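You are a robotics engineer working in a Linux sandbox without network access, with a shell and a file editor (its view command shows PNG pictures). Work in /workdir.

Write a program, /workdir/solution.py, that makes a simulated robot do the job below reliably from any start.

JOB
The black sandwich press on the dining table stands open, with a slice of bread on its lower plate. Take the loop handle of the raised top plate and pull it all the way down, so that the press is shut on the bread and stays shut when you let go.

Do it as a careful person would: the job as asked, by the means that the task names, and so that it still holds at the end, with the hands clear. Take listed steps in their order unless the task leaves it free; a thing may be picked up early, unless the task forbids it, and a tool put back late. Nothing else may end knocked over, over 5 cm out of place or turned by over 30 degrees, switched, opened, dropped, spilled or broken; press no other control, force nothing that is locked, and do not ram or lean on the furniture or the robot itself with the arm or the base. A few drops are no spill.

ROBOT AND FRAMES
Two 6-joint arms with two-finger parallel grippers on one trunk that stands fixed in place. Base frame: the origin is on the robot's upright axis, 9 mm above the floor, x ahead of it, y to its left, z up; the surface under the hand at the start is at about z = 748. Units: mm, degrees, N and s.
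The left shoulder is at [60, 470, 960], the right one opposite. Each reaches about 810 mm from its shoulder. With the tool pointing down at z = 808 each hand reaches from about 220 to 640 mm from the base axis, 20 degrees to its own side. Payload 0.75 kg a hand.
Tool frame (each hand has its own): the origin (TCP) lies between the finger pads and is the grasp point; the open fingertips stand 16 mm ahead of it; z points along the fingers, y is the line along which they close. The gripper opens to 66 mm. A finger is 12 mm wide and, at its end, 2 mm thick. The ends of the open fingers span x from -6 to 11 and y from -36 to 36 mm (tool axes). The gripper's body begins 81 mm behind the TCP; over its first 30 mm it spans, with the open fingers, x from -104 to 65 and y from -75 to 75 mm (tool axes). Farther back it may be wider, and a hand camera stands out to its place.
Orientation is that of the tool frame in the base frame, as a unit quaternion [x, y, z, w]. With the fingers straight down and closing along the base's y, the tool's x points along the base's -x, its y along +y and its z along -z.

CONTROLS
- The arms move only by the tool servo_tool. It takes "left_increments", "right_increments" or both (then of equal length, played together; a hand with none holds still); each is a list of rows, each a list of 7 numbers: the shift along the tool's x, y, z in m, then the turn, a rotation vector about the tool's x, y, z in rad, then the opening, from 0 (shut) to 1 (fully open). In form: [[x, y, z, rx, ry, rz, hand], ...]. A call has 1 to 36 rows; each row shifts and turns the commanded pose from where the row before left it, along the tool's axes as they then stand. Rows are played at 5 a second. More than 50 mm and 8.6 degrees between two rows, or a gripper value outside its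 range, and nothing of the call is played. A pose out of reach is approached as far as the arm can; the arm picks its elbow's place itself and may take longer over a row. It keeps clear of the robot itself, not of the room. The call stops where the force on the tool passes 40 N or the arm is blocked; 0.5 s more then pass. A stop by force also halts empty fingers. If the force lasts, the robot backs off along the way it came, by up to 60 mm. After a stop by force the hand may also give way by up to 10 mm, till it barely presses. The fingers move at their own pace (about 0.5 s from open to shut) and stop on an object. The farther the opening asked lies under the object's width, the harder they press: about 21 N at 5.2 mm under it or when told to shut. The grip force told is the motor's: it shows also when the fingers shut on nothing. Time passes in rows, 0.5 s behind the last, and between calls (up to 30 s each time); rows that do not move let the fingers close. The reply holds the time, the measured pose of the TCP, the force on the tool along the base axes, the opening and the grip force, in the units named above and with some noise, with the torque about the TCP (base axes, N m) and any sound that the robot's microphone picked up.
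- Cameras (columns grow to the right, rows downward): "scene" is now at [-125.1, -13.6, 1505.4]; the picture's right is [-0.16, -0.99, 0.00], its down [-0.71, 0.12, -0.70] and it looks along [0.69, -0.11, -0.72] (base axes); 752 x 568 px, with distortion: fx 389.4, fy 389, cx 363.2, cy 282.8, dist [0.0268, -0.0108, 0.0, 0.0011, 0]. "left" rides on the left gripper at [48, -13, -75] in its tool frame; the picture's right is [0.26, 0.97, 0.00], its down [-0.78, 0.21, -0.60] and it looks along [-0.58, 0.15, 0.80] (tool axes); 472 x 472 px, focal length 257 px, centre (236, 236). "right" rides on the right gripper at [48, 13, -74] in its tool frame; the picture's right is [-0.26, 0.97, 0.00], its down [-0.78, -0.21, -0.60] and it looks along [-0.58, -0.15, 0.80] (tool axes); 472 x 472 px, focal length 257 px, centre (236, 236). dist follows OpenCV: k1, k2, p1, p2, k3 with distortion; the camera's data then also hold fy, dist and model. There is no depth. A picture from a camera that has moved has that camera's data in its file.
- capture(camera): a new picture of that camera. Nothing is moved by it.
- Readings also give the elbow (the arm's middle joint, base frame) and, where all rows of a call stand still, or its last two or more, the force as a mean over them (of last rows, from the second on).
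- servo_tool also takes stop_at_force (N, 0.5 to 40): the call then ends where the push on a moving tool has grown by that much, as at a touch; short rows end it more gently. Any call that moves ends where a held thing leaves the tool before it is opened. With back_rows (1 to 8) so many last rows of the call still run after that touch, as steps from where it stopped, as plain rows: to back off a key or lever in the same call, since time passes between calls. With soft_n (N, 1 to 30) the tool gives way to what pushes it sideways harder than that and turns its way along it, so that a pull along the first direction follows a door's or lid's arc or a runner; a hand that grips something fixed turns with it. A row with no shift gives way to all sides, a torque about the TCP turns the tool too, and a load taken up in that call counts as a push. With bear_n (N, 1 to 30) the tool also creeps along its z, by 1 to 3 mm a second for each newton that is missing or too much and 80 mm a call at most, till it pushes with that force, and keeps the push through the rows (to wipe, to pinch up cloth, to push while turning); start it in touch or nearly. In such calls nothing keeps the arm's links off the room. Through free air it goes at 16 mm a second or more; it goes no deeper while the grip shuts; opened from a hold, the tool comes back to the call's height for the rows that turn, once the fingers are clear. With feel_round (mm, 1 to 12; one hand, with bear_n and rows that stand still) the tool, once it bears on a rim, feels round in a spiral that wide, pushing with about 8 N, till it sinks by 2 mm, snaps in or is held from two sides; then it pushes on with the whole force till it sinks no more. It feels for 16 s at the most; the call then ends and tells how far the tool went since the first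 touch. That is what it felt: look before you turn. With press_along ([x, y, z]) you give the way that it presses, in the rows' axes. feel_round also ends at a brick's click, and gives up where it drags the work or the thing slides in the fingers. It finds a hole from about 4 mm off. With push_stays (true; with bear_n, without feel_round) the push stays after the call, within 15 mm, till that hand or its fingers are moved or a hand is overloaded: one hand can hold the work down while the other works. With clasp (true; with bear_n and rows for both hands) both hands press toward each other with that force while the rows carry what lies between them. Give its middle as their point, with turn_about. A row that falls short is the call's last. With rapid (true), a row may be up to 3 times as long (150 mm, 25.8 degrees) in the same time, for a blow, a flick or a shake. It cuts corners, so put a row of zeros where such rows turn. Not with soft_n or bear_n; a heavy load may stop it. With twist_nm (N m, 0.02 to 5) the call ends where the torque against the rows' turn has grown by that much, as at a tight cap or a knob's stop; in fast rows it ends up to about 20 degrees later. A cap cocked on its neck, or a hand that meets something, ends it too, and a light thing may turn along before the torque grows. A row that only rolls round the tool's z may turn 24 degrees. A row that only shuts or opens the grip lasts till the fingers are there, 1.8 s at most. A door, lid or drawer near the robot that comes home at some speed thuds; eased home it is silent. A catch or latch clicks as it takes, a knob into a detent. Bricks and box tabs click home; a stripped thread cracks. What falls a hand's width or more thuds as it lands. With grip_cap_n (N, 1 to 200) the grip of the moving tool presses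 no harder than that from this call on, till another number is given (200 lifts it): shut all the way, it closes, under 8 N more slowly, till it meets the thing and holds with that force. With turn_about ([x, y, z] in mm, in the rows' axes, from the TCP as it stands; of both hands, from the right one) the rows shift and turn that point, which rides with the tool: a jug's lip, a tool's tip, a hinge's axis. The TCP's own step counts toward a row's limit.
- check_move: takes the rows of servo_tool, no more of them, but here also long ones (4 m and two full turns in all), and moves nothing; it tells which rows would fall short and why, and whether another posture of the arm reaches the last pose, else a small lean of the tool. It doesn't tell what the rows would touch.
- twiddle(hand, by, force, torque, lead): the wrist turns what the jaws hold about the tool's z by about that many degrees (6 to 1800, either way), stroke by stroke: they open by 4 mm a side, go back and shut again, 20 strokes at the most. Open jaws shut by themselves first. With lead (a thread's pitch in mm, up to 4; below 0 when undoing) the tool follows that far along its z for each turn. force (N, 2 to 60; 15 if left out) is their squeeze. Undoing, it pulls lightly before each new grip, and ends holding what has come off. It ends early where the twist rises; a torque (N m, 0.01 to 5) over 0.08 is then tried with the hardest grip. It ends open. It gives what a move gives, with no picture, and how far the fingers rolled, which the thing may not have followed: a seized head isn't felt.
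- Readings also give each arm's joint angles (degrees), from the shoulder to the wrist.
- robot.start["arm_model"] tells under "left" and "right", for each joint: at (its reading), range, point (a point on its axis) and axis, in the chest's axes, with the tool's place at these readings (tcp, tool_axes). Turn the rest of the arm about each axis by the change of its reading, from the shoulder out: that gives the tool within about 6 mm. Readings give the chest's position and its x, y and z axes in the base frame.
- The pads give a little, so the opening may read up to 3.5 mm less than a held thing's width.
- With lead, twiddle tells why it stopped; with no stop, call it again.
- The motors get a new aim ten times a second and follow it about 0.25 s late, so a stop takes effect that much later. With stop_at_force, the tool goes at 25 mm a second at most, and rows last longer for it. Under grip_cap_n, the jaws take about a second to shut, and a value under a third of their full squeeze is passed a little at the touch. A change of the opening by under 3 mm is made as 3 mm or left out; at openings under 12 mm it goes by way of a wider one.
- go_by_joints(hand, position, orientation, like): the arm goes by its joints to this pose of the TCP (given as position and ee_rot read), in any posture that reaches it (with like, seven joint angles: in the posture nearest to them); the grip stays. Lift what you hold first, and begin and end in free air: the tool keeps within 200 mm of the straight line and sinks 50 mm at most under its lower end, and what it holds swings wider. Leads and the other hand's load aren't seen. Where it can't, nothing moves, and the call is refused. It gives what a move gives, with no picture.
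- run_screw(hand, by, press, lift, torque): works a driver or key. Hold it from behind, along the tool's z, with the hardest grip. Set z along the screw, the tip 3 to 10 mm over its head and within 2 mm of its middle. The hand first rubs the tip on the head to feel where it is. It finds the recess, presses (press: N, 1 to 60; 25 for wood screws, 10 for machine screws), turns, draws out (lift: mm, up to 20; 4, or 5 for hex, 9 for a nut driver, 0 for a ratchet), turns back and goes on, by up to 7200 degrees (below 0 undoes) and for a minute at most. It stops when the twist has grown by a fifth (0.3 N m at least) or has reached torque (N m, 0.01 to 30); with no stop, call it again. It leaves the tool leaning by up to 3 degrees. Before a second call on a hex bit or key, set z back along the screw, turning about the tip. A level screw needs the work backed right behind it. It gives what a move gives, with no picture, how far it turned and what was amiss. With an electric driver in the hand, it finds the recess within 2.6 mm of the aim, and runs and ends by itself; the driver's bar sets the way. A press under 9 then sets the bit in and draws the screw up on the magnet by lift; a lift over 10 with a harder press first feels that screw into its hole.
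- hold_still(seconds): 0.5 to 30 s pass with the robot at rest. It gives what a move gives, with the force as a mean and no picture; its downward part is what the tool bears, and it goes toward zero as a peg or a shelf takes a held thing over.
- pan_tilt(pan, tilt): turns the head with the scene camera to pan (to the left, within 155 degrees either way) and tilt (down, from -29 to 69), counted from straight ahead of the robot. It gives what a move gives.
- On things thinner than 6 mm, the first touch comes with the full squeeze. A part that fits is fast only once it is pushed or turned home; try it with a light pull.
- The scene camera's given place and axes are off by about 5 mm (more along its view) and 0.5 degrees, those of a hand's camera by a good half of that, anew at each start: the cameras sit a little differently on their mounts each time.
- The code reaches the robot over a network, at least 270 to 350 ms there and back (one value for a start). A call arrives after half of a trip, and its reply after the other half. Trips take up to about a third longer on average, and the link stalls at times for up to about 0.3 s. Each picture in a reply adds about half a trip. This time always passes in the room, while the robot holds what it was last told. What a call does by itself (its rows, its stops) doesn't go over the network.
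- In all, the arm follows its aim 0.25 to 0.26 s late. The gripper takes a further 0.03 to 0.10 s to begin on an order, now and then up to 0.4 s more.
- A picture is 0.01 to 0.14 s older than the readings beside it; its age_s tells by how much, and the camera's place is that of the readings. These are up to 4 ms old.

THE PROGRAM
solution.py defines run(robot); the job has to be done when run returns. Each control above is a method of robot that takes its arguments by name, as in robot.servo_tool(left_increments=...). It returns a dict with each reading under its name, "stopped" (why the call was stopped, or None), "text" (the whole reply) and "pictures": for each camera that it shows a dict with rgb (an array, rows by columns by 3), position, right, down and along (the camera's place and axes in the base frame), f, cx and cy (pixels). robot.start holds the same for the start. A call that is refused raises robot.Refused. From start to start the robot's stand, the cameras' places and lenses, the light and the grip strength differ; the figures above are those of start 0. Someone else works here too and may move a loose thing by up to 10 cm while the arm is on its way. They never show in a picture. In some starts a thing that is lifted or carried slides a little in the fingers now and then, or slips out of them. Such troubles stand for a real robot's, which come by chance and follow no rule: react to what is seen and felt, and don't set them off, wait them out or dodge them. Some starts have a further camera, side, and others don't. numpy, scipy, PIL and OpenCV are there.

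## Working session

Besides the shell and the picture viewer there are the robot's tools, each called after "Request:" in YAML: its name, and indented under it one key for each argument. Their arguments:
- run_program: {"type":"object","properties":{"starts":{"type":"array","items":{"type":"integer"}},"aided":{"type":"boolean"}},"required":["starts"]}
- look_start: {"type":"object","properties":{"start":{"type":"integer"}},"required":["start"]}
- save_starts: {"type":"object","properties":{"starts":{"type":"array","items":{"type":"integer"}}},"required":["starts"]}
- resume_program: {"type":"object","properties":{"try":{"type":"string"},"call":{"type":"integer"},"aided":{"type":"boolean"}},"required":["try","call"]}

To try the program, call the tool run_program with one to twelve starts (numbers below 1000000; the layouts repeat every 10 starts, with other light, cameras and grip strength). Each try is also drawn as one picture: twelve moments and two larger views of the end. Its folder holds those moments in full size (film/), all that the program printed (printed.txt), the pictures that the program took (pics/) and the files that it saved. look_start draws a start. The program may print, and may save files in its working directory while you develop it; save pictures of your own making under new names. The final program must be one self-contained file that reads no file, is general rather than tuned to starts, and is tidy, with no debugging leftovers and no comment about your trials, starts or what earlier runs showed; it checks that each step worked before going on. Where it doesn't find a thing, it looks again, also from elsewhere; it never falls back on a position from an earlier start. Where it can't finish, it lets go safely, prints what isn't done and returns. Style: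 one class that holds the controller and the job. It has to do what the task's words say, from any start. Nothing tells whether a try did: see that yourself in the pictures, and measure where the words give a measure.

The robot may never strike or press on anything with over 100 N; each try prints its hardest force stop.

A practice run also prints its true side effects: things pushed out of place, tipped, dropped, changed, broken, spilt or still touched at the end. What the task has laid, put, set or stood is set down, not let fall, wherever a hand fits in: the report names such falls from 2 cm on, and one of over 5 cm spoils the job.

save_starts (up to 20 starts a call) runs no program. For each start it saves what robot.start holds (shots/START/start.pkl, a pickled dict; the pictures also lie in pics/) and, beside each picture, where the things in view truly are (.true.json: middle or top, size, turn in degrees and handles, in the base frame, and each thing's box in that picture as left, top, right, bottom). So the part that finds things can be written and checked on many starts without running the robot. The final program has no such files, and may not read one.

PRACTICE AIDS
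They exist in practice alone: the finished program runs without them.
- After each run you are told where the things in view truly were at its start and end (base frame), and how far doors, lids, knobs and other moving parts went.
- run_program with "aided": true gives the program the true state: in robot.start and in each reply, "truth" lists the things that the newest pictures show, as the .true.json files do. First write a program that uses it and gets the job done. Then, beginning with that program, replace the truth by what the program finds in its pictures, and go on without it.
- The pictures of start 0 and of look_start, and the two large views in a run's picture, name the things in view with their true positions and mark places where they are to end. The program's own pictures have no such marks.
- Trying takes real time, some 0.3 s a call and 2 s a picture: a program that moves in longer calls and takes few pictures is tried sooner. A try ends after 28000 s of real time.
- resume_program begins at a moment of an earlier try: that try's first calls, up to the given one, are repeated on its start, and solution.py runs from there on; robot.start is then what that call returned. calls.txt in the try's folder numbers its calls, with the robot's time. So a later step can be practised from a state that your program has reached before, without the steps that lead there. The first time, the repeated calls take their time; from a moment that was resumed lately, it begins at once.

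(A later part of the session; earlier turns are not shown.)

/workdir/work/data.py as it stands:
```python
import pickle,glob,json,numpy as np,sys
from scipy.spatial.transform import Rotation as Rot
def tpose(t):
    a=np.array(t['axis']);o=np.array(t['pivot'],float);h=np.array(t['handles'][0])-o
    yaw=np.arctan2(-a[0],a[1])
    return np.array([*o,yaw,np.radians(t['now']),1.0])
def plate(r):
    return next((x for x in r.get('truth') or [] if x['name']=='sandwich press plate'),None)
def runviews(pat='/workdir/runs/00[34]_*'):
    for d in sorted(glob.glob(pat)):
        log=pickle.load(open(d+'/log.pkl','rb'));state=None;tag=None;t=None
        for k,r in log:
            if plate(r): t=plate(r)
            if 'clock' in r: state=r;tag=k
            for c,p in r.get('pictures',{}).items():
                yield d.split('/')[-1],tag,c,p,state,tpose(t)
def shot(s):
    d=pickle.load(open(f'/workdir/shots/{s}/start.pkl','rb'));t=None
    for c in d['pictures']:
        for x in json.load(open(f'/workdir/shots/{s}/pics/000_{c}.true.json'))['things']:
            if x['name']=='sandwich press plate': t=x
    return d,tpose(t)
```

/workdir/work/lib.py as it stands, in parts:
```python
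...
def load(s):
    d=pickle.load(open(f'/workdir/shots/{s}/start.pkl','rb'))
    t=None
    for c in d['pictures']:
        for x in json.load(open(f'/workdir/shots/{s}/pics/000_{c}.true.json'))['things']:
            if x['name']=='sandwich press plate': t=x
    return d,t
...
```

```bash
cd /workdir; ls; ls work; cat work/vision.py
```

```text
pics
runs
shots
solution.py
start0
work
a0.txt
a1.txt
calib.py
data.py
dev.py
dims.pkl
exp1.py
exp2.py
kin.py
lib.py
m0.png
m1.png
m2.png
m3.png
m4.png
mont.py
ov.py
ov2.py
plan0.py
rect.py
sides.png
summ.py
summ2.py
t1.py
t2.py
t3.py
vis0.py
vision.py
z.png
zoom.py
"""Shut an open sandwich press: take its loop handle and pull the top plate down.

The press is found by fitting the outline of a simple solid model to the pictures.
Its pose is [x, y, z of the hinge's middle, yaw, lid angle, size factor] (mm, rad).
The model's axes start at the hinge: x to the front, y along the hinge, z up; the
lid's axes are the same when it is shut.
"""
import itertools

import cv2
import numpy as np
from scipy.ndimage import gaussian_filter1d
from scipy.spatial.transform import Rotation

BASE, LID = 0, 1
BAR = np.array([303.5, 0.0, 13.0])  # middle of the handle's bar, in the lid's axes
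PARTS = [  # rounded boxes: (axes, low corner, high corner, edge radius)
    (LID, (293.1, -95, 2.6), (313.9, 95, 23.4), 10.4),  # handle bar
    (LID, (235, 94.1, 2.6), (294, 114.9, 23.4), 10.4),  # handle legs
    (LID, (235, -114.9, 2.6), (294, -94.1, 23.4), 10.4),
    (LID, (29, -145.5, -2), (248, 145.5, 43), 10),  # top plate
    (LID, (-8, -71, -8), (45, 71, 24), 5),  # hinge arm
    (BASE, (-11, -87, -66), (45, 87, 0), 7),  # hinge block
    (BASE, (28, -145.5, -66), (248, 145.5, -15), 8),  # lower plate
]
HANDLE_BAR = 0  # index in PARTS
HINGE_Z = 748.0 + 71.0  # nominal table height plus the hinge's height over it
ROUGH = np.diag([20, 20, 14, 0.09, 0.14, 0.02]) ** 2  # covariance of a searched pose
UP = np.array([0.0, 0.0, 1.0])


def turn(vector):
    return Rotation.from_rotvec(vector).as_matrix()


def grid(xs, ys, zs):
    return np.array(list(itertools.product(xs, ys, zs)), float)


def corners(low, high):
    return grid(*zip(low, high))


def axes_of(pose):
    """Scaled axes (as columns) of the press's base and of its lid."""
    base = turn(UP * (pose[3] + np.pi)) * pose[5]
    return np.array([base, base @ turn([0, -pose[4], 0])])


def place(pose, frames, points):
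    """Model points, each in the axes that frames names, in the robot's base frame."""
    return pose[:3] + np.einsum("nij,nj->ni", axes_of(pose)[frames], points)


def project(picture, points):
    """Pixels and depths of points in the base frame."""
    axes = np.array([picture["right"], picture["down"], picture["along"]])
    local = (points - picture["position"]) @ axes.T
    depth = local[..., 2]
    x, y = (np.clip(local[..., k] / np.maximum(depth, 1), -20, 20) for k in (0, 1))
    if picture.get("dist") is not None:
        k1, k2, p1, p2, k3 = picture["dist"]
        r = np.minimum(x * x + y * y, 3)
        gain = 1 + r * (k1 + r * (k2 + r * k3))
        x, y = (x * gain + 2 * p1 * x * y + p2 * (r + 2 * x * x),
                y * gain + 2 * p2 * x * y + p1 * (r + 2 * y * y))
    fy = picture.get("fy", picture["f"])
    return np.stack([picture["f"] * x + picture["cx"], fy * y + picture["cy"]], -1), depth


def sample(image, pixels):
    """The image's values at these pixels; 0 outside it."""
    maps = pixels.reshape(len(pixels), -1, 2).astype(np.float32)
    return cv2.remap(image, maps, None, cv2.INTER_LINEAR).reshape(pixels.shape[:-1])


def make_view(picture, solids, hub, doubt):
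    """Prepare a picture. solids: convex point sets to blank out (the robot itself).

    The camera's given pose may be off by a turn about hub and a shift: doubt holds
    their usual sizes (rad, mm), and "fix" gets their values once the view is fitted.
    """
    value = picture["rgb"].max(axis=2).astype(np.float32)
    free = np.zeros(value.shape, np.uint8)
    free[2:-2, 2:-2] = 1
    for solid in solids:
        pixels, depth = project(picture, solid)
        if (depth > 10).sum() > 2:
            cv2.fillConvexPoly(free, cv2.convexHull(pixels[depth > 10].astype(np.int32)), 0)
    white = max(np.percentile(value[free > 0], 90), 60.0) if free.any() else 255.0
    value = cv2.morphologyEx(cv2.GaussianBlur(value, (0, 0), 0.7), cv2.MORPH_OPEN, np.ones((3, 3)))
    light = value / np.float32(white)
    dark = np.tanh(np.log(0.36 / (light + 0.01)) / 0.3).astype(np.float32)
    return dict(picture, light=light, dark=dark, free=free.astype(np.float32), hub=np.array(hub, float),
                doubt=np.repeat(doubt, 3), fix=np.zeros(6))


def as_seen(view, fix, points):
    """Where true points seem to be, going by the camera's given pose."""
    return view["hub"] + (points - view["hub"]) @ turn(fix[:3]).T + fix[3:]


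def search(views, centre, spans, yaws, lids, count):
    """The likeliest poses on a grid: dark body, light all round it, light bread."""
    step, rim = 12.0, 32
    xs, ys = (c + step * np.arange(-(s // step) - rim, s // step + rim + 1) for c, s in zip(centre, spans))
    blurred = [cv2.GaussianBlur(v["dark"] * v["free"], (0, 0), 2.0) for v in views]
    layers = {}

    def layer(level):
        if level not in layers:
            points = np.stack(np.meshgrid(xs, ys, centre[2] + step * level, indexing="ij"), -1)[:, :, 0]
            seen = [project(view, points) for view in views]
            layers[level] = sum(sample(b, px) * (depth > 20) for b, (px, depth) in zip(blurred, seen))
        return layers[level]

    across = (-120, -60, 0, 60, 120)
    groups = [
        (BASE, 0.5, np.vstack([grid((55, 135, 220), (-125, -90, 90, 125), (-14,)), grid((5, 222), (-50, 0, 50), (-14,))])),
        (LID, 0.4, grid((60, 115, 170, 225), across, (10,))),
        (LID, 0.1, grid((BAR[0],), (-80, -40, 0, 40, 80), (BAR[2],))),
        (BASE, -0.35, np.vstack([grid((60, 135, 210), (-185, 185), (-35,)), grid((285,), across, (-40,))])),
        (LID, -0.35, np.vstack([grid((60, 140, 220), (-180, 180), (20,)), grid((335,), across, (14,))])),
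        (BASE, -0.3, grid((110, 135, 160), (-25, 0, 25), (0,))),
    ]
    found = []
    for yaw, lid in itertools.product(yaws, lids):
        axes = axes_of([0, 0, 0, yaw, lid, 1])
        score = np.zeros((len(xs) - 2 * rim, len(ys) - 2 * rim), np.float32)
        for frame, weight, points in groups if lid > 0.7 else groups[:-1]:
            for i, j, level in np.rint(points @ axes[frame].T / step).astype(int):
                score += weight / len(points) * layer(level)[rim + i:len(xs) - rim + i, rim + j:len(ys) - rim + j]
        for i, j in zip(*np.nonzero(score == cv2.dilate(score, np.ones((15, 15))))):
            if score[i, j] > 0.3:
                found.append((score[i, j], [xs[rim + i], ys[rim + j], centre[2], yaw, lid, 1.0]))
    best = []
    for _, pose in sorted(found, key=lambda item: -item[0]):
        if all((np.abs(np.subtract(pose, other))[:5] > [50, 50, 50, 0.3, 0.35]).any() for other in best):
            best.append(np.array(pose))
            if len(best) == count:
                break
    return best


def grazing_edges(part, eye):
    """(middle, direction, half length, normal) of each line where sight grazes a part."""
    _, low, high, radius = part
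    middle, core = np.add(low, high) / 2, np.maximum(np.subtract(high, low) / 2 - radius, 0)
    for k, si, sj in itertools.product(range(3), (-1, 1), (-1, 1)):
        i, j = (k + 1) % 3, (k + 2) % 3
        point = middle.copy()
        point[[i, j]] += si * core[i], sj * core[j]
        sight = eye - point
        distance = np.hypot(sight[i], sight[j])
        for sign in (-1, 1) if distance > radius else ():
            angle = np.arctan2(sight[j], sight[i]) + sign * np.arccos(radius / distance)
            normal = np.zeros(3)
            normal[[i, j]] = np.cos(angle), np.sin(angle)
            if normal[i] * si >= 0 and normal[j] * sj >= 0:
                yield point + radius * normal, np.eye(3)[k], core[k], normal


def outline(view, pose, fix):
    """Evenly spaced points of the model's outline in a view.

    Gives their parts, axes and model coordinates, their pixels and outward normals.
    """
    axes = axes_of(pose)
    eye = view["hub"] + (view["position"] - view["hub"] - fix[3:]) @ turn(fix[:3])
    rows, cones = [], []
    for index, part in enumerate(PARTS):
        edges = list(grazing_edges(part, np.linalg.solve(axes[part[0]], eye - pose[:3])))
        cones.append(np.reshape([axes[part[0]] @ edge[3] for edge in edges], (-1, 3)))
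        for middle, direction, half, normal in edges:
            for shift in np.arange(1 - half, half, 1.5):
                rows.append([index, part[0], *(middle + shift * direction), *direction, *normal])
    rows = np.array(rows)
    parts, frames, points = rows[:, 0].astype(int), rows[:, 1].astype(int), rows[:, 2:5]

    def pixels_of(model_points):
        return project(view, as_seen(view, fix, place(pose, frames, model_points)))

    pixels, depth = pixels_of(points)
    outside = points + rows[:, 8:11] * np.abs(depth[:, None]) * 3 / view["f"]
    along = pixels_of(points + 1.5 * rows[:, 5:8])[0] - pixels
    length = np.linalg.norm(along, axis=1) + 1e-9
    normals = along[:, ::-1] * [1, -1] / length[:, None]
    normals *= np.sign(np.sum(normals * (pixels_of(outside)[0] - pixels), axis=1))[:, None]
    keep = (depth > 15) & (sample(view["free"], pixels) > 0.99)
    rays = place(pose, frames, outside) - eye
    for cone in cones:
        if len(cone):
            keep &= (rays @ cone.T > 0).any(axis=1)
    keep &= np.diff(np.cumsum(length * keep) // 4, prepend=0) > 0
    return parts[keep], frames[keep], points[keep], pixels[keep], normals[keep]


def edge_strength(view, pixels, normals, reach):
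    """For each outline point and each offset along its normal: how well dark ends there."""
    offsets = np.arange(-reach - 6, reach + 7)
    line = pixels[:, None] + offsets[:, None] * normals[:, None]
    beside = [line + k * normals[:, None, ::-1] * [1, -1] for k in (-2, 0, 2)]
    light = np.mean([sample(view["light"], row) for row in beside], axis=0)
    dark, free = sample(view["dark"], line), sample(view["free"], line) > 0.99

    def at(values, shift):
        return values[:, 6 + shift:len(offsets) - 6 + shift]

    rise = (at(light, 1) - at(light, -1)) / (at(light, 3) + at(light, -3) + 0.1)
    inside = 0.5 + (at(dark, -3) + at(dark, -5)) / 4
    strength = np.tanh(np.maximum(rise, 0) / 0.35) * (0.15 + 0.85 * inside)
    return strength * at(free, -3) * at(free, 3)


def settle(strength, slopes, mean, cover, starts, widths):
    """Climb from each start to the change of state that puts the outline on edges."""
    reach = strength.shape[1] // 2
    offsets = np.arange(-reach, reach + 1)
    weight = min(1.0, 40 / len(slopes))
    prior = np.linalg.inv(cover)
    results = []
    for change in starts:
        for width in np.repeat(widths, 3):
            near = strength ** 2 * np.exp(-0.5 * ((offsets - (slopes @ change)[:, None]) / width) ** 2)
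            total = near.sum(axis=1)
            trust = weight * total / (total + 0.3) / (0.5 * width + 0.6) ** 2
            targets = near @ offsets / (total + 1e-9)
            information = prior + slopes.T @ (trust[:, None] * slopes)
            change = np.linalg.solve(information, prior @ mean + slopes.T @ (trust * targets))
        gain = 3 * weight * np.sum(total / (total + 0.7)) - 0.5 * (change - mean) @ prior @ (change - mean)
        results.append((gain, change, information))
    return max(results, key=lambda result: result[0])[1:]


def fit(view, pose, cover):
    """Refine a pose with its covariance, and the camera's error, by one view.

    Gives None if too little of the press is in view. "match" is the share of the
    outline that lies on edges, "bar" the same for the handle's bar alone.
    """
    prior_mean = np.r_[pose, np.zeros(6)]
    prior_cover = np.diag(np.r_[np.zeros(6), view["doubt"] ** 2])
    prior_cover[:6, :6] = cover
    state, random = prior_mean.copy(), np.random.default_rng(0)
    steps = np.diag([0.1, 0.1, 0.1, 1e-3, 1e-3, 1e-3] + [1e-3] * 3 + [0.1] * 3)
    for stage in range(5):
        parts, frames, points, pixels, normals = outline(view, state[:6], state[6:])
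        if len(points) < 25:
            return None
        if stage == 4:
            break
        moved = [project(view, as_seen(view, s[6:], place(s[:6], frames, points)))[0] for s in state + steps]
        slopes = np.sum((np.array(moved) - pixels) * normals, axis=2).T / steps.diagonal()
        starts, widths, reach = [np.zeros(12)], [2.5, 1.5], 10
        if stage < 2:
            spread = np.median(np.sqrt(np.sum(slopes @ prior_cover * slopes, axis=1))) / (1 + 2 * stage)
            reach = int(np.clip(4 * spread, 12, 110))
            widths = np.geomspace(max(spread / 3, 2.5), 1.5, 4)
        strength = edge_strength(view, pixels, normals, reach)
        if stage < 2:
            draws = random.multivariate_normal(np.zeros(12), prior_cover, 3000) * 1.3 / (1 + 2 * stage)
            smooth = gaussian_filter1d(strength, widths[0], axis=1, mode="constant")
            columns = np.clip(np.rint(draws @ slopes.T).astype(int) + reach, 0, 2 * reach)
            scores = smooth[np.arange(len(points)), columns].sum(axis=1)
            starts += list(draws[np.argsort(-scores)[:10]])
        change, information = settle(strength, slopes, prior_mean - state, prior_cover, starts, widths)
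        state += change
    hits = edge_strength(view, pixels, normals, 2).max(axis=1) > 0.33
    on_bar = hits[parts == HANDLE_BAR]
    offset = state - prior_mean
    return dict(pose=state[:6], fix=state[6:], cover=np.linalg.inv(information)[:6, :6],
                match=hits.mean(), hits=hits.sum(), points=len(hits), bar=on_bar.sum() / max(len(on_bar), 10),
                surprise=np.sqrt(offset @ np.linalg.solve(prior_cover, offset)))


def fit_all(views, pose, cover):
    """Fit the views one after another; a view that disagrees counts against the pose."""
    result = dict(pose=pose, cover=cover, hits=0, points=0, fits=[])
    for view in views:
        found = fit(view, result["pose"], result["cover"])
        if found:
            result["hits"] += found["hits"]
            result["points"] += found["points"]
            if found["match"] > 0.4:
                result.update(pose=found["pose"], cover=found["cover"])
                result["fits"].append((view, found))
    result["match"] = result["hits"] / max(result["points"], 1)
    result["score"] = result["hits"] - 0.7 * (result["points"] - result["hits"])
    return result
```

```bash
cd /workdir; cat work/kin.py; echo -------; cat work/exp2.py; echo -------; cat work/dev.py
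```

```text
import numpy as np
from scipy.spatial.transform import Rotation as Rot
class Arm:
    def __init__(s,start,hand):
        m=start['arm_model'][hand]
        s.at=np.array(m['at']);s.rng=np.array(m['range']);s.pt=np.array(m['point'])+start['chest position'];s.ax=np.array(m['axis'])
        s.tcp=np.array(m['tcp'])+start['chest position'];s.R=np.array(m['tool_axes']).T
        s.R=Rot.from_matrix(s.R).as_matrix()
    def fk(s,q):
        R=np.eye(3);t=np.zeros(3);pts=[];axs=[]
        for i in range(7):
            pts.append(R@s.pt[i]+t);axs.append(R@s.ax[i])
            r=Rot.from_rotvec(s.ax[i]*np.radians(q[i]-s.at[i])).as_matrix()
            t=t+R@(s.pt[i]-r@s.pt[i]);R=R@r
        return R@s.tcp+t,R@s.R,np.array(pts),np.array(axs)
    def ik(s,p,R,q):
        q=np.array(q,float)
        for _ in range(60):
            a,A,pts,axs=s.fk(q)
            e=np.r_[p-a,200*Rot.from_matrix(R@A.T).as_rotvec()]
            if np.linalg.norm(e)<0.3:break
            J=np.vstack([np.cross(axs,a-pts).T,200*axs.T])
            d=np.degrees(J.T@np.linalg.solve(J@J.T+100*np.eye(6),e))
            q=np.clip(q+d*min(1,15/np.abs(d).max()),s.rng[:,0],s.rng[:,1])
        return q,np.linalg.norm(e)
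-------
import pickle
np.set_printoptions(precision=1,suppress=True,linewidth=200)
def run(robot):
    st=robot.start;G={}
    def upd(r):
        for t in r.get('truth') or []:
            if t['name']=='sandwich press plate':
                a=np.array(t['axis']);a/=np.linalg.norm(a)
                G.update(B=np.stack([-np.cross(a,[0,0,1.]),-a,[0,0,1.]],1),o=np.array(t['pivot']),h=np.array(t['handles'][0]),now=t['now'])
    upd(st)
    hand='left' if G['o'][1]>0 else 'right';roll=1 if hand=='left' else -1
    A=Arm(st,hand);sh=A.pt[1];h=G['h']
    sk=np.clip(np.degrees(np.arcsin(((h-sh)@G['B'][:,1])/np.linalg.norm(h-sh))),-12,12)
    def pose(ang,pitch,depth):
        o,B=G['o'],G['B']
        th=np.radians(ang);c,s=np.cos(th),np.sin(th)
        p=o+B@np.array([302*c-14*s,0,302*s+14*c])
        ph=np.radians(pitch);k=np.radians(sk)
        z=B@np.array([-np.cos(ph)*np.cos(k),np.sin(k),-np.sin(ph)*np.cos(k)])
        y=roll*B@np.array([-np.sin(ph),0,np.cos(ph)])
        return p+depth*z,np.stack([np.cross(y,z),y,z],1)
    S={'p':np.array(st[hand+'_position']),'R':Rot.from_quat(st[hand+'_ee_rot']).as_matrix()}
    log=[('start',st)]
    def show(r,tag):
        p=np.array(r[hand+'_position']);R=Rot.from_quat(r[hand+'_ee_rot']).as_matrix()
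        tt=[(x['now'],x['pivot'],x['axis'][0]) for x in r.get('truth') or [] if x['name']=='sandwich press plate']
        print(tag,'t',r['clock'],'p',p,'err',p-S['p'],'F',r[hand+'_force'],'op',r[hand+'_opening'],r[hand+'_gripper_force'],r['stopped'],tt,[l for l in r['text'].split('\n') if not l.startswith(('left','right','chest','clock'))])
        r['cmd']=(S['p'].copy(),S['R'].copy());log.append((tag,r))
    def go(poses,g,tag,step=25,turn=6,**kw):
        rows=[]
        for p,R in poses:
            rv=Rot.from_matrix(S['R'].T@R).as_rotvec();d=p-S['p']
            n=int(max(1,np.ceil(np.linalg.norm(d)/step),np.ceil(np.degrees(np.linalg.norm(rv))/turn)))
            for i in range(n):
                rows.append([*(S['R'].T@d/n/1000),*(rv/n),g]);S['R']=S['R']@Rot.from_rotvec(rv/n).as_matrix()
            S['p']=p
        for i in range(0,len(rows),36):
            r=robot.servo_tool(**{hand+'_increments':[[float(v) for v in w] for w in rows[i:i+36]]},**kw)
        show(r,tag);return r
    def cap(*cs,u=False):
        for c in cs:
            if c not in st['pictures']: continue
            r=robot.capture(camera=c);log.append(('cap '+c,r))
            if u: upd(r)
    a0=G['now'];p0=22
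    go([pose(a0,p0,-200)],1,'far');cap(hand,'scene','side',u=True)
    go([pose(a0,p0,-110)],1,'mid');cap(hand,u=True)
    go([pose(a0,p0,-45)],1,'near');cap(hand,u=True)
    go([pose(a0,p0,8)],.8,'in',step=10);cap(hand)
    r=go([pose(a0,p0,8)],0,'shut')
    pit=lambda a:p0+(65-p0)*(1-a/a0)
    angs=np.linspace(a0,0,5)
    for x,y in zip(angs,angs[1:]):
        r=go([pose(a,pit(a),8) for a in np.linspace(x,y,13)[1:]],0,'arc%d'%y);cap(hand)
    r=go([pose(-2,65,8)],0,'press',step=3)
    go([pose(0,65,8)],0,'ease')
    go([pose(0,65,8)],.7,'open')
    go([pose(0,65,-60)],.7,'out');cap(hand)
    go([pose(0,65,-180)],1,'out');cap(hand,'scene','side')
    pickle.dump(log,open('log.pkl','wb'))
-------
import sys;sys.path.insert(0,'/workdir/work')
import vision as V
from vision import *
from data import *;from kin import Arm
np.set_printoptions(precision=1,suppress=True,linewidth=220)
BALL=grid(*[(-1,0,1)]*3);BALL=BALL[np.abs(BALL).sum(1)>0];BALL/=np.linalg.norm(BALL,axis=1)[:,None]
ST=shot(0)[0]
def solids(state,own,eye):
    out=[]
    for hand in('left','right'):
        A=Arm(ST,hand);_,_,pts,_=A.fk(state[hand+'_joint angles'])
        p=np.array(state[hand+'_position']);R=Rot.from_quat(state[hand+'_ee_rot']).as_matrix();g=state[hand+'_opening']/2
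        for s in(-1,1):
            f=np.vstack([corners((-8,g-2,18),(13,g+5,18)),corners((-20,g-2,-60),(28,g+30,-60))])*[1,s,1]
            out.append(p+f@R.T)
        if hand==own: continue
        out.append(p+corners((-45,-80,-115),(45,80,-60))@R.T)
        out.append(p+corners((-115,-35,-160),(45,35,-85))@R.T)
        ch=[pts[1]-[0,0,110],pts[1],pts[3],pts[5],p-100*R[:,2]]
        for a,b,r in zip(ch,ch[1:],(80,45,55,55)): out.append(np.vstack([a+r*BALL,b+r*BALL]))
        out.append(pts[3]+70*BALL)
    out.append(grid(np.linspace(-270,170,12),np.linspace(-620,620,25),(833,)))
    if np.linalg.norm(eye-[-160,0,1500])>200:
        out.append(corners((-225,-35,833),(-155,35,1500)));out.append(np.array([-160,0,1510])+110*BALL)
    return out
def view(c,p,state):
    hand=c in('left','right')
    return make_view(p,solids(state,c,p['position']),state[c+'_position'] if hand else p['position'],(0.05,5) if hand else (0.007,4))
def draw(v,pose,fix,txt='',size=None):
    im=(255*(v['rgb'][:,:,::-1]/255.)**0.65).astype(np.uint8).copy()
    pa,fr,pt,px,n=outline(v,pose,fix)
    if len(px):
        h=edge_strength(v,px,n,2).max(1)>0.33
        for u,k in zip(px,h): cv2.circle(im,(int(u[0]*8),int(u[1]*8)),7,(0,255,0) if k else (0,0,255),-1,cv2.LINE_AA,3)
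    if size: im=cv2.resize(im,size,interpolation=cv2.INTER_AREA)
    cv2.putText(im,txt,(3,14),0,0.45,(0,255,255),1)
    return im
def sheet(ims,n,f='/workdir/work/z.png'):
    ims=list(ims)
    while len(ims)%n: ims.append(ims[0]*0)
    cv2.imwrite(f,np.vstack([np.hstack(ims[k:k+n]) for k in range(0,len(ims),n)]))
def perr(a,b): return (a-b)*[1,1,1,57.3,57.3,100]
def bar(pose): return place(pose,[1],V.BAR[None])[0]
```

```bash
cd /workdir; cat work/t2.py; echo -------; cat work/t3.py; echo ------; cat work/data.py; ls runs; ls runs/*|head -50
```

```text
from dev import *
import collections
runs=collections.OrderedDict()
for run,tag,c,p,st,tp in runviews(): runs.setdefault(run,[]).append((tag,c,p,st,tp))
ims=[]
for run,L in runs.items():
    vs=[view(c,p,st) for tag,c,p,st,tp in L if tag=='start' and c in('scene','side')]
    if not vs: continue
    tp=L[0][4]
    c=search(vs,(620,0,HINGE_Z),(330,1200),np.radians(np.arange(-80,81,8)),np.radians([100,82,64]),4)[0]
    pose,cov=c,ROUGH
    for v in vs:
        r=fit(v,pose,cov);pose,cov=r['pose'],r['cover']
    print(run,perr(pose,tp),'sd',np.sqrt(np.diag(cov))*[1,1,1,57,57,100])
    nout=0
    for tag,c,p,st,tp in L:
        if c not in('left','right') or tag not in('far','mid','near','in','out'):continue
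        v=view(c,p,st)
        if tag=='out' and not nout:
            pose=pose.copy();pose[4]=0.02;cov=cov+np.diag([10,10,0,.04,.08,0])**2;nout=1
        r=fit(v,pose,cov)
        if not r: print('   ',tag,None);continue
        pose,cov=r['pose'],r['cover']
        R=Rot.from_quat(st[c+'_ee_rot']).as_matrix();b=(as_seen(v,r['fix'],bar(pose))-st[c+'_position'])@R;bt=(bar(tp)-st[c+'_position'])@R
        print('   ',tag,perr(pose,tp),'fix',r['fix']*np.repeat([57.3,1],3),'m%.2f n%d b%.2f s%.1f'%(r['match'],r['hits'],r['bar'],r['surprise']),'bar in tool',b,'by readings',bt)
        if run[-1] in '0458': ims.append(draw(v,pose,r['fix'],run+tag,(300,300)))
sheet(ims,6)
-------
from dev import *
import os,sys,time
cv2.setNumThreads(1)
ss=sorted(int(x) for x in os.listdir('../shots'))[int(sys.argv[1])::2]
for s in ss:
    d,tp=shot(s);t=time.time()
    vs=[view(c,d['pictures'][c],d) for c in('scene','side') if c in d['pictures']]
    hv=[view(c,d['pictures'][c],d) for c in('left','right')]
    cs=search(vs,(620,0,HINGE_Z),(330,1200),np.radians(np.arange(-80,81,8)),np.radians([100,85,70,55]),8)
    rs=sorted([fit_all(vs+hv,c,ROUGH) for c in cs],key=lambda r:-r['score'])
    p=rs[0]['pose'].copy();p[2]=HINGE_Z;p[5]=1
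    r=max(rs[0],fit_all(vs+hv,p,ROUGH),key=lambda r:r['score'])
    bad=[x for x in rs if np.linalg.norm(bar(x['pose'])-bar(tp))>60 or abs(x['pose'][3]-tp[3])>0.17]
    print('%3d'%s,len(vs),'sc %4d m%.2f'%(r['score'],r['match']),'bar err %3d'%np.linalg.norm(bar(r['pose'])-bar(tp)),perr(r['pose'],tp),' '.join('%d/%d'%(f['hits'],f['points']) for v,f in r['fits']),'| bad',('sc %d m%.2f'%(bad[0]['score'],bad[0]['match']),perr(bad[0]['pose'],tp)[:5].round()) if bad else '','t%.1f'%(time.time()-t))
------
import pickle,glob,json,numpy as np,sys
from scipy.spatial.transform import Rotation as Rot
def tpose(t):
    a=np.array(t['axis']);o=np.array(t['pivot'],float);h=np.array(t['handles'][0])-o
    yaw=np.arctan2(-a[0],a[1])
    return np.array([*o,yaw,np.radians(t['now']),1.0])
def plate(r):
    return next((x for x in r.get('truth') or [] if x['name']=='sandwich press plate'),None)
def runviews(pat='/workdir/runs/00[34]_*'):
    for d in sorted(glob.glob(pat)):
        log=pickle.load(open(d+'/log.pkl','rb'));state=None;tag=None;t=None
        for k,r in log:
            if plate(r): t=plate(r)
            if 'clock' in r: state=r;tag=k
            for c,p in r.get('pictures',{}).items():
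                yield d.split('/')[-1],tag,c,p,state,tpose(t)
def shot(s):
    d=pickle.load(open(f'/workdir/shots/{s}/start.pkl','rb'));t=None
    for c in d['pictures']:
        for x in json.load(open(f'/workdir/shots/{s}/pics/000_{c}.true.json'))['things']:
            if x['name']=='sandwich press plate': t=x
    return d,tpose(t)
002_start1
003_start1
004_start20
004_start22
004_start23
004_start24
004_start25
004_start26
004_start27
004_start28
004_start29
runs/002_start1:
calls.txt
film
film.png
pics
printed.txt
solution.py

runs/003_start1:
calls.txt
film
film.png
log.pkl
pics
printed.txt
solution.py

runs/004_start20:
calls.txt
film
film.png
log.pkl
pics
printed.txt
solution.py

runs/004_start22:
calls.txt
film
film.png
log.pkl
pics
printed.txt
solution.py

runs/004_start23:
calls.txt
film
film.png
log.pkl
pics
printed.txt
solution.py

runs/004_start24:
calls.txt
film
film.png
log.pkl
pics
```

View /workdir/runs/004_start25/film.png

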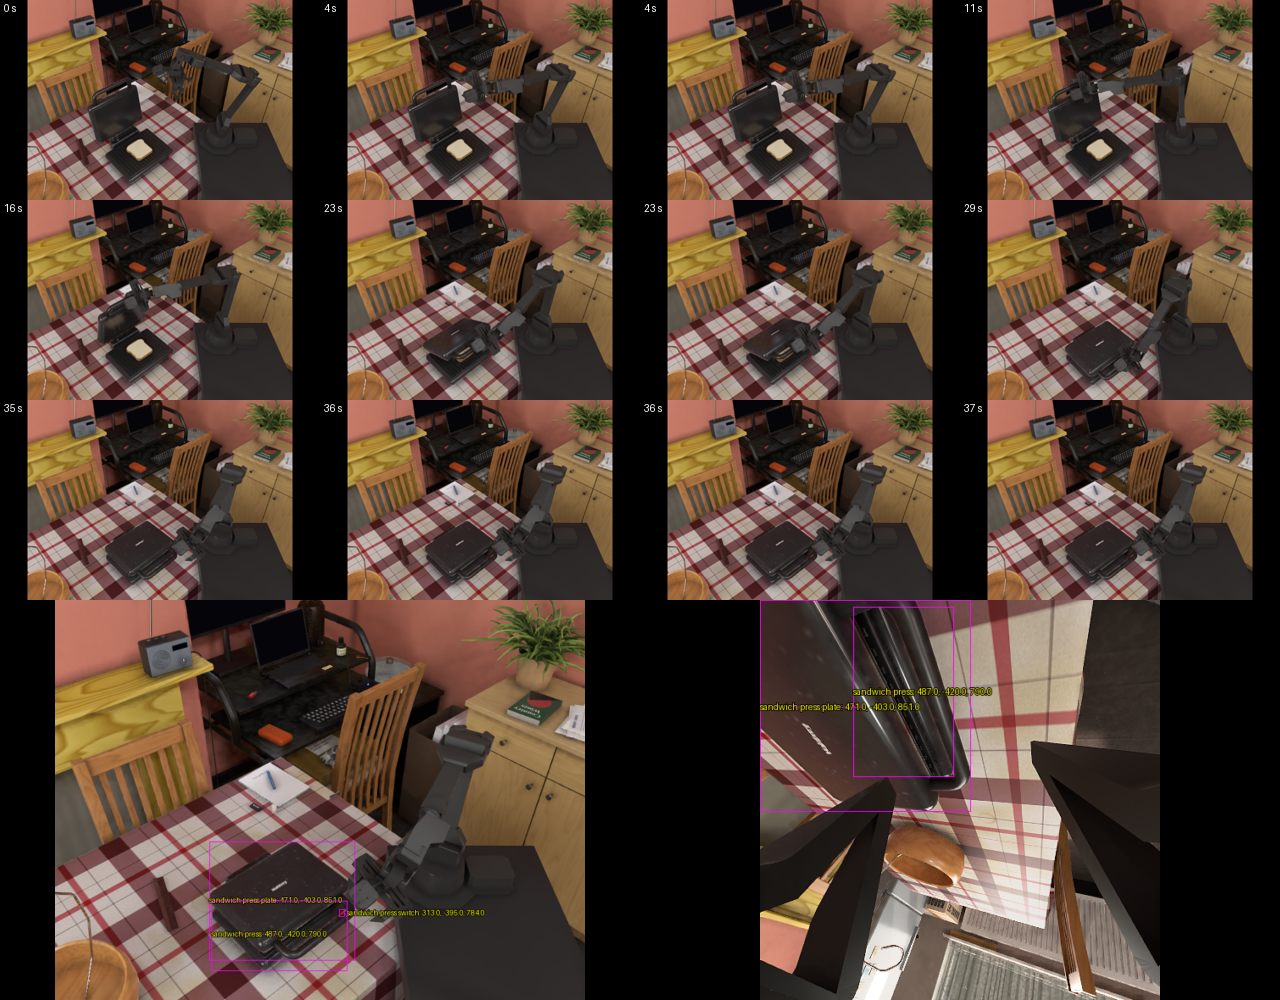

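```bash
cd /workdir; cat runs/004_start25/printed.txt | cut -c1-260; cat runs/004_start25/calls.txt | cut -c1-200; python3 - <<'E'
import pickle,numpy as np
d=pickle.load(open('shots/0/start.pkl','rb'))
for k,v in d.items():
    if k!='pictures': print(k,':',v)
print({c:list(p.keys()) for c,p in d['pictures'].items()})
E
```

```text
far t 3.5 p [ 460.  -456.8 1200.3] err [-2.9  0.7  5. ] F [-0.5, 2.5, 7.2] op 65.9 0.0 None [(100.0, [571.0, -515.0, 827.0], 0.74)] []
mid t 6.5 p [ 527.9 -503.9 1161.8] err [-3.6  1.6 -0.5] F [-13.9, -2.1, -5.7] op 65.9 0.1 None [(100.0, [571.0, -515.0, 827.0], 0.74)] []
near t 8.4 p [ 579.5 -538.1 1135.5] err [-1.6  2.  -3. ] F [-15.8, -0.7, -4.8] op 65.9 0.1 None [(100.0, [571.0, -515.0, 827.0], 0.74)] []
in t 10.9 p [ 619.9 -567.2 1116.4] err [-1.7  1.2 -2.6] F [-17.2, 0.6, -3.8] op 53.0 0.1 None [(100.0, [571.0, -515.0, 827.0], 0.74)] []
shut t 12.7 p [ 620.9 -569.1 1122.1] err [-0.7 -0.7  3.1] F [-9.8, -1.2, -0.6] op 18.2 24.9 None [(99.9, [571.0, -515.0, 827.0], 0.74)] []
arc75 t 15.9 p [ 536.7 -478.7 1117.6] err [ 3.4 -7.9 -0.5] F [9.9, -3.3, 6.2] op 16.7 25.2 None [(74.9, [571.0, -515.0, 827.0], 0.74)] []
arc50 t 19.6 p [ 456.6 -385.7 1052.6] err [ 3.6 -3.6 -9.4] F [12.4, -0.7, -4.4] op 15.8 25.1 None [(48.2, [568.0, -514.0, 827.0], 0.76)] []
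arc25 t 23.3 p [ 397.5 -323.9  962.6] err [ 1.9 -5.1  1.6] F [1.7, -3.7, 3.4] op 17.1 24.5 None [(25.1, [567.0, -506.0, 827.0], 0.73)] []
arc0 t 27.0 p [ 374.4 -296.5  838.7] err [ 2.6 -4.   4.8] F [-2.6, -3.9, 10.9] op 17.3 25.1 None [(1.0, [567.0, -506.0, 827.0], 0.73)] []
press t 29.0 p [ 375.9 -295.9  832.4] err [ 4.3 -3.7  9. ] F [-4.1, -6.6, 20.0] op 17.1 24.8 None [(-0.0, [567.0, -506.0, 827.0], 0.73)] []
ease t 30.1 p [ 375.5 -296.1  832.3] err [ 3.7 -3.6 -1.6] F [5.0, -5.0, -2.7] op 16.9 25.6 None [(0.0, [567.0, -506.0, 827.0], 0.73)] []
open t 31.3 p [ 372.  -294.1  831. ] err [ 0.2 -1.6 -2.9] F [2.9, 1.3, -2.8] op 46.0 0.1 None [(0.8, [567.0, -506.0, 827.0], 0.73)] []
out t 32.9 p [ 341.  -283.4  886. ] err [-1.4 -2.3 -8.2] F [0.9, -1.9, -11.3] op 46.0 0.1 None [(0.8, [567.0, -506.0, 827.0], 0.73)] []
out t 35.2 p [ 291.7 -262.   991.4] err [ 1.1 -0.9 -9.2] F [2.4, 0.2, -10.6] op 65.9 0.1 None [(0.8, [567.0, -506.0, 827.0], 0.73)] []
1 3.5 s servo_tool
2 3.8 s capture
3 4.2 s capture
4 4.7 s capture
5 6.5 s servo_tool
6 6.8 s capture
7 8.4 s servo_tool
8 8.7 s capture
9 10.9 s servo_tool
10 11.2 s capture
11 12.7 s servo_tool
12 15.9 s servo_tool
13 16.2 s capture
14 19.6 s servo_tool
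15 19.9 s capture
16 23.3 s servo_tool
17 23.6 s capture
18 27.0 s servo_tool
19 27.2 s capture
20 29.0 s servo_tool
21 30.1 s servo_tool
22 31.3 s servo_tool
23 32.9 s servo_tool
24 33.2 s capture
25 35.2 s servo_tool
26 35.5 s capture
27 35.9 s capture
28 36.4 s capture
stopped : None
text : clock: 0.0
left_position: [300.5, 469.9, 1158.0]
left_ee_rot: [0.0, 1.0, -0.001, -0.003]
left_force: [0.1, 0.4, -0.7]
left_torque: [-0.01, 0.04, 0.02]
left_opening: 66.0
left_gripper_force: 0.1
left_joint angles: [-0.1, -19.3, 0.0, 90.9, 0.1, 108.8, -0.1]
left_elbow: [17.0, 470.1, 1263.1]
right_position: [300.2, -470.4, 1157.9]
right_ee_rot: [0.002, 1.0, -0.001, -0.004]
right_force: [-0.4, -0.6, 0.7]
right_torque: [-0.04, 0.0, -0.01]
right_opening: 66.0
right_gripper_force: 0.1
right_joint angles: [0.0, -19.3, 0.0, 90.9, -0.1, 108.8, 0.1]
right_elbow: [17.1, -469.9, 1263.0]
chest position: [-0.1, -0.1, 960.0]
chest axes: [[1.0, 0.0, 0.0], [0.0, 1.0, 0.0], [0.0, 0.0, 1.0]]
head pan, tilt: [-9.5, 45.8]
clock : 0.0
left_position : [300.5, 469.9, 1158.0]
left_ee_rot : [0.0, 1.0, -0.001, -0.003]
left_force : [0.1, 0.4, -0.7]
left_torque : [-0.01, 0.04, 0.02]
left_opening : 66.0
left_gripper_force : 0.1
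left_joint angles : [-0.1, -19.3, 0.0, 90.9, 0.1, 108.8, -0.1]
left_elbow : [17.0, 470.1, 1263.1]
right_position : [300.2, -470.4, 1157.9]
right_ee_rot : [0.002, 1.0, -0.001, -0.004]
right_force : [-0.4, -0.6, 0.7]
right_torque : [-0.04, 0.0, -0.01]
right_opening : 66.0
right_gripper_force : 0.1
right_joint angles : [0.0, -19.3, 0.0, 90.9, -0.1, 108.8, 0.1]
right_elbow : [17.1, -469.9, 1263.0]
chest position : [-0.1, -0.1, 960.0]
chest axes : [[1.0, 0.0, 0.0], [0.0, 1.0, 0.0], [0.0, 0.0, 1.0]]
head pan, tilt : [-9.5, 45.8]
arm_model : {'left': {'at': [-0.06, -19.31, 0.0, 90.85, 0.07, 108.81, -0.06], 'range': [[-175.0, 175.0], [-104.0, 70.0], [0.0, 0.0], [2.0, 178.0], [-175.0, 175.0], [-105.0, 126.0], [-175.0, 175.0]], 'point': [[60.0, 470.0, -48.0], [60.0, 470.0, 0.0], [60.0, 470.0, 0.0], [17.0, 470.0, 302.8], [206.7, 470.2, 366.1], [301.6, 470.3, 397.8], [300.9, 470.1, 293.0]], 'axis': [[0.0, 0.0, -1.0], [-0.0011, 1.0, 0.0], [0.0, 0.0, 0.0], [-0.0011, 1.0, 0.0], [-0.9486, -0.0011, -0.3166], [-0.0007, 1.0, -0.0012], [0.0062, 0.0012, 1.0]], 'slides': [False, False, False, False, False, False, False], 'tcp': [300.4, 470.0, 198.0], 'tool_axes': [[-1.0, -0.0004, 0.0054], [-0.0004, 1.0, -0.0012], [-0.0054, -0.0012, -1.0]]}, 'right': {'at': [-0.01, -19.29, 0.0, 90.88, -0.07, 108.81, 0.12], 'range': [[-175.0, 175.0], [-104.0, 70.0], [0.0, 0.0], [2.0, 178.0], [-175.0, 175.0], [-105.0, 126.0], [-175.0, 175.0]], 'point': [[60.0, -470.0, -48.1], [60.0, -470.0, 0.0], [60.0, -470.0, 0.0], [17.1, -470.0, 302.8], [206.8, -470.0, 366.0], [301.7, -470.0, 397.6], [301.0, -470.2, 292.8]], 'axis': [[0.0, 0.0, 1.0], [0.0001, 1.0, 0.0], [0.0, 0.0, 0.0], [0.0001, 1.0, 0.0], [0.9488, -0.0001, 0.3159], [0.0005, 1.0, -0.0011], [-0.0069, -0.0011, -1.0]], 'slides': [False, False, False, False, False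, False, False], 'tcp': [300.4, -470.3, 197.9], 'tool_axes': [[-1.0, 0.0034, 0.0061], [0.0034, 1.0, -0.0012], [-0.0061, -0.0011, -1.0]]}}
{'scene': ['position', 'right', 'down', 'along', 'f', 'cx', 'cy', 'fy', 'dist', 'model', 'age_s', 'rgb'], 'right': ['position', 'right', 'down', 'along', 'f', 'cx', 'cy', 'age_s', 'rgb'], 'left': ['position', 'right', 'down', 'along', 'f', 'cx', 'cy', 'age_s', 'rgb']}
```

```bash
cd /workdir/work; python3 - <<'E'
from dev import *
import os,collections
L=collections.defaultdict(list)
for s in sorted(int(x) for x in os.listdir('../shots')):
    d,tp=shot(s);L[s%10].append(np.r_[tp[:3],np.degrees(tp[3:5]),d['left_position'],d['right_position'],'head pan, tilt' in d,'side' in d['pictures']])
for k in range(10):
    a=np.array(L[k]);print(k,len(a),'min',a.min(0),'\n      max',a.max(0), 'head',a[:,-2].sum(),'side',a[:,-1].sum())
d,tp=shot(3)
for x in json.load(open('/workdir/shots/3/pics/000_scene.true.json'))['things']: print(x)
E
for r in ../runs/004_*; do python3 - $r <<'E'
import pickle,sys,numpy as np
np.set_printoptions(precision=0,suppress=True,linewidth=220)
log=pickle.load(open(sys.argv[1]+'/log.pkl','rb'))
h='left' if abs(log[1][1]['left_position'][0]-300)>8 or abs(log[1][1]['left_position'][2]-1157)>8 else 'right'
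J=np.array([r[h+'_joint angles'] for k,r in log if 'clock' in r])
print(sys.argv[1],h,J.min(0),J.max(0))
E
done
```

```text
0 10 min [ 565.   -78.   819.    -5.1  100.   300.2  469.9 1157.9  300.2 -470.4 1157.6    0.     0. ] 
      max [ 565.   -78.   819.    -5.1  100.   300.5  470.1 1158.2  300.6 -470.1 1158.     1.     1. ] head 1.0 side 6.0
1 10 min [ 588.  -125.   819.    -4.6  100.   299.8  470.1 1157.1  299.9 -470.6 1156.7    0.     0. ] 
      max [ 588.  -125.   819.    -4.6  100.   300.1  470.5 1157.5  300.1 -470.3 1157.     0.     1. ] head 0.0 side 9.0
2 11 min [ 613.  -148.   820.    -5.7  100.   299.6  469.5 1157.2  299.8 -470.4 1157.5    0.     0. ] 
      max [ 613.  -148.   820.    -5.7  100.   299.9  469.8 1157.5  300.2 -470.1 1157.9    0.     1. ] head 0.0 side 6.0
3 10 min [ 567.   -60.   828.    -2.3  100.   300.   470.  1157.2  300.  -470.8 1156.9    0.     0. ] 
      max [ 567.   -60.   828.    -2.3  100.   300.2  470.3 1157.5  300.3 -470.5 1157.3    1.     1. ] head 1.0 side 7.0
4 10 min [ 651.   592.   833.     4.6  100.   300.1  470.3 1157.1  299.9 -469.7 1157.3    0.     1. ] 
      max [ 651.   592.   833.     4.6  100.   300.5  470.7 1157.4  300.2 -469.4 1157.6    0.     1. ] head 0.0 side 10.0
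5 10 min [ 571.  -515.   827.   -47.8  100.   300.1  469.5 1156.6  299.9 -470.5 1157.1    0.     1. ] 
      max [ 571.  -515.   827.   -47.8  100.   300.4  469.7 1157.1  300.1 -470.2 1157.5    0.     1. ] head 0.0 side 10.0
6 10 min [ 640.   193.   820.     1.7  100.   300.   469.7 1157.5  299.8 -469.8 1158.     0.     1. ] 
      max [ 640.   193.   820.     1.7  100.   300.3  470.2 1158.1  300.1 -469.5 1158.5    0.     1. ] head 0.0 side 10.0
7 10 min [ 607.  -130.   823.     1.7   81.7  300.1  469.2 1157.4  300.1 -469.8 1157.9    0.     0. ] 
      max [ 607.  -130.   823.     1.7   81.7  300.3  469.7 1157.8  300.4 -469.4 1158.3    1.     1. ] head 4.0 side 2.0
8 10 min [ 588.  -862.   837.   -40.5  100.   300.   470.4 1157.   143.5 -719.6 1152.7    0.     0. ] 
      max [ 588.  -862.   837.   -40.5  100.   300.3  470.6 1157.4  143.8 -719.4 1153.     1.     1. ] head 1.0 side 9.0
9 9 min [ 590.   177.   820.     5.8  100.   300.   470.2 1157.5  299.9 -470.5 1157.2    0.     0. ] 
      max [ 590.   177.   820.     5.8  100.   300.3  470.6 1158.1  300.2 -470.1 1157.5    0.     1. ] head 0.0 side 6.0
{'name': 'sandwich press plate', 'centre': [613.0, -62.0, 963.0], 'handles': [[633.0, -63.0, 1122.0]], 'moves': 'turns', 'axis': [0.04, 1.0, 0.0], 'pivot': [567.0, -60.0, 828.0], 'now': 100.0, 'shut_open': [0.0, 100.0], 'box': [431, 193, 608, 388]}
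{'name': 'fruit bowl', 'centre': [540.0, 457.0, 941.0], 'size': [274.0, 267.0, 367.0], 'yaw': -57.0, 'tilt': 0, 'foot_top_z': [757.0, 1124.0], 'box': [221, 119, 346, 293]}
../runs/004_start20 right [  0. -19.   0.  44. -62.  36. -30.] [ 84.  40.   0. 108.  -0. 109.  16.]
../runs/004_start22 right [ -0. -19.   0.  47. -58.  27. -38.] [ 73.  38.   0. 119.   0. 109.  10.]
../runs/004_start23 right [ -0. -19.   0.  34. -59.  36. -39.] [ 82.  44.   0. 108.  -0. 109.   9.]
../runs/004_start24 left [ -18.  -42.    0.   62.   -4.    8. -107.] [ -0.  28.   0. 147.   4. 109.  -0.]
../runs/004_start25 right [  0. -19.   0.  89. -67.  36. -10.] [ 59.  12.   0. 129.  -0. 109.  35.]
../runs/004_start26 left [  0. -19.   0.  48. -47.  18. -54.] [ 61.  38.   0. 130.  -0. 109.   0.]
../runs/004_start27 right [  0. -19.   0.  76. -60.  21. -24.] [ 70.  19.   0. 126.   0. 109.   5.]
../runs/004_start28 right [-71. -30.   0.  28.  -3.  13. -89.] [-33.  47.   0. 137.   0. 108. -71.]
../runs/004_start29 left [ -0. -19.   0.  63. -59.  26. -30.] [ 76.  28.   0. 127.   0. 109.  18.]
```

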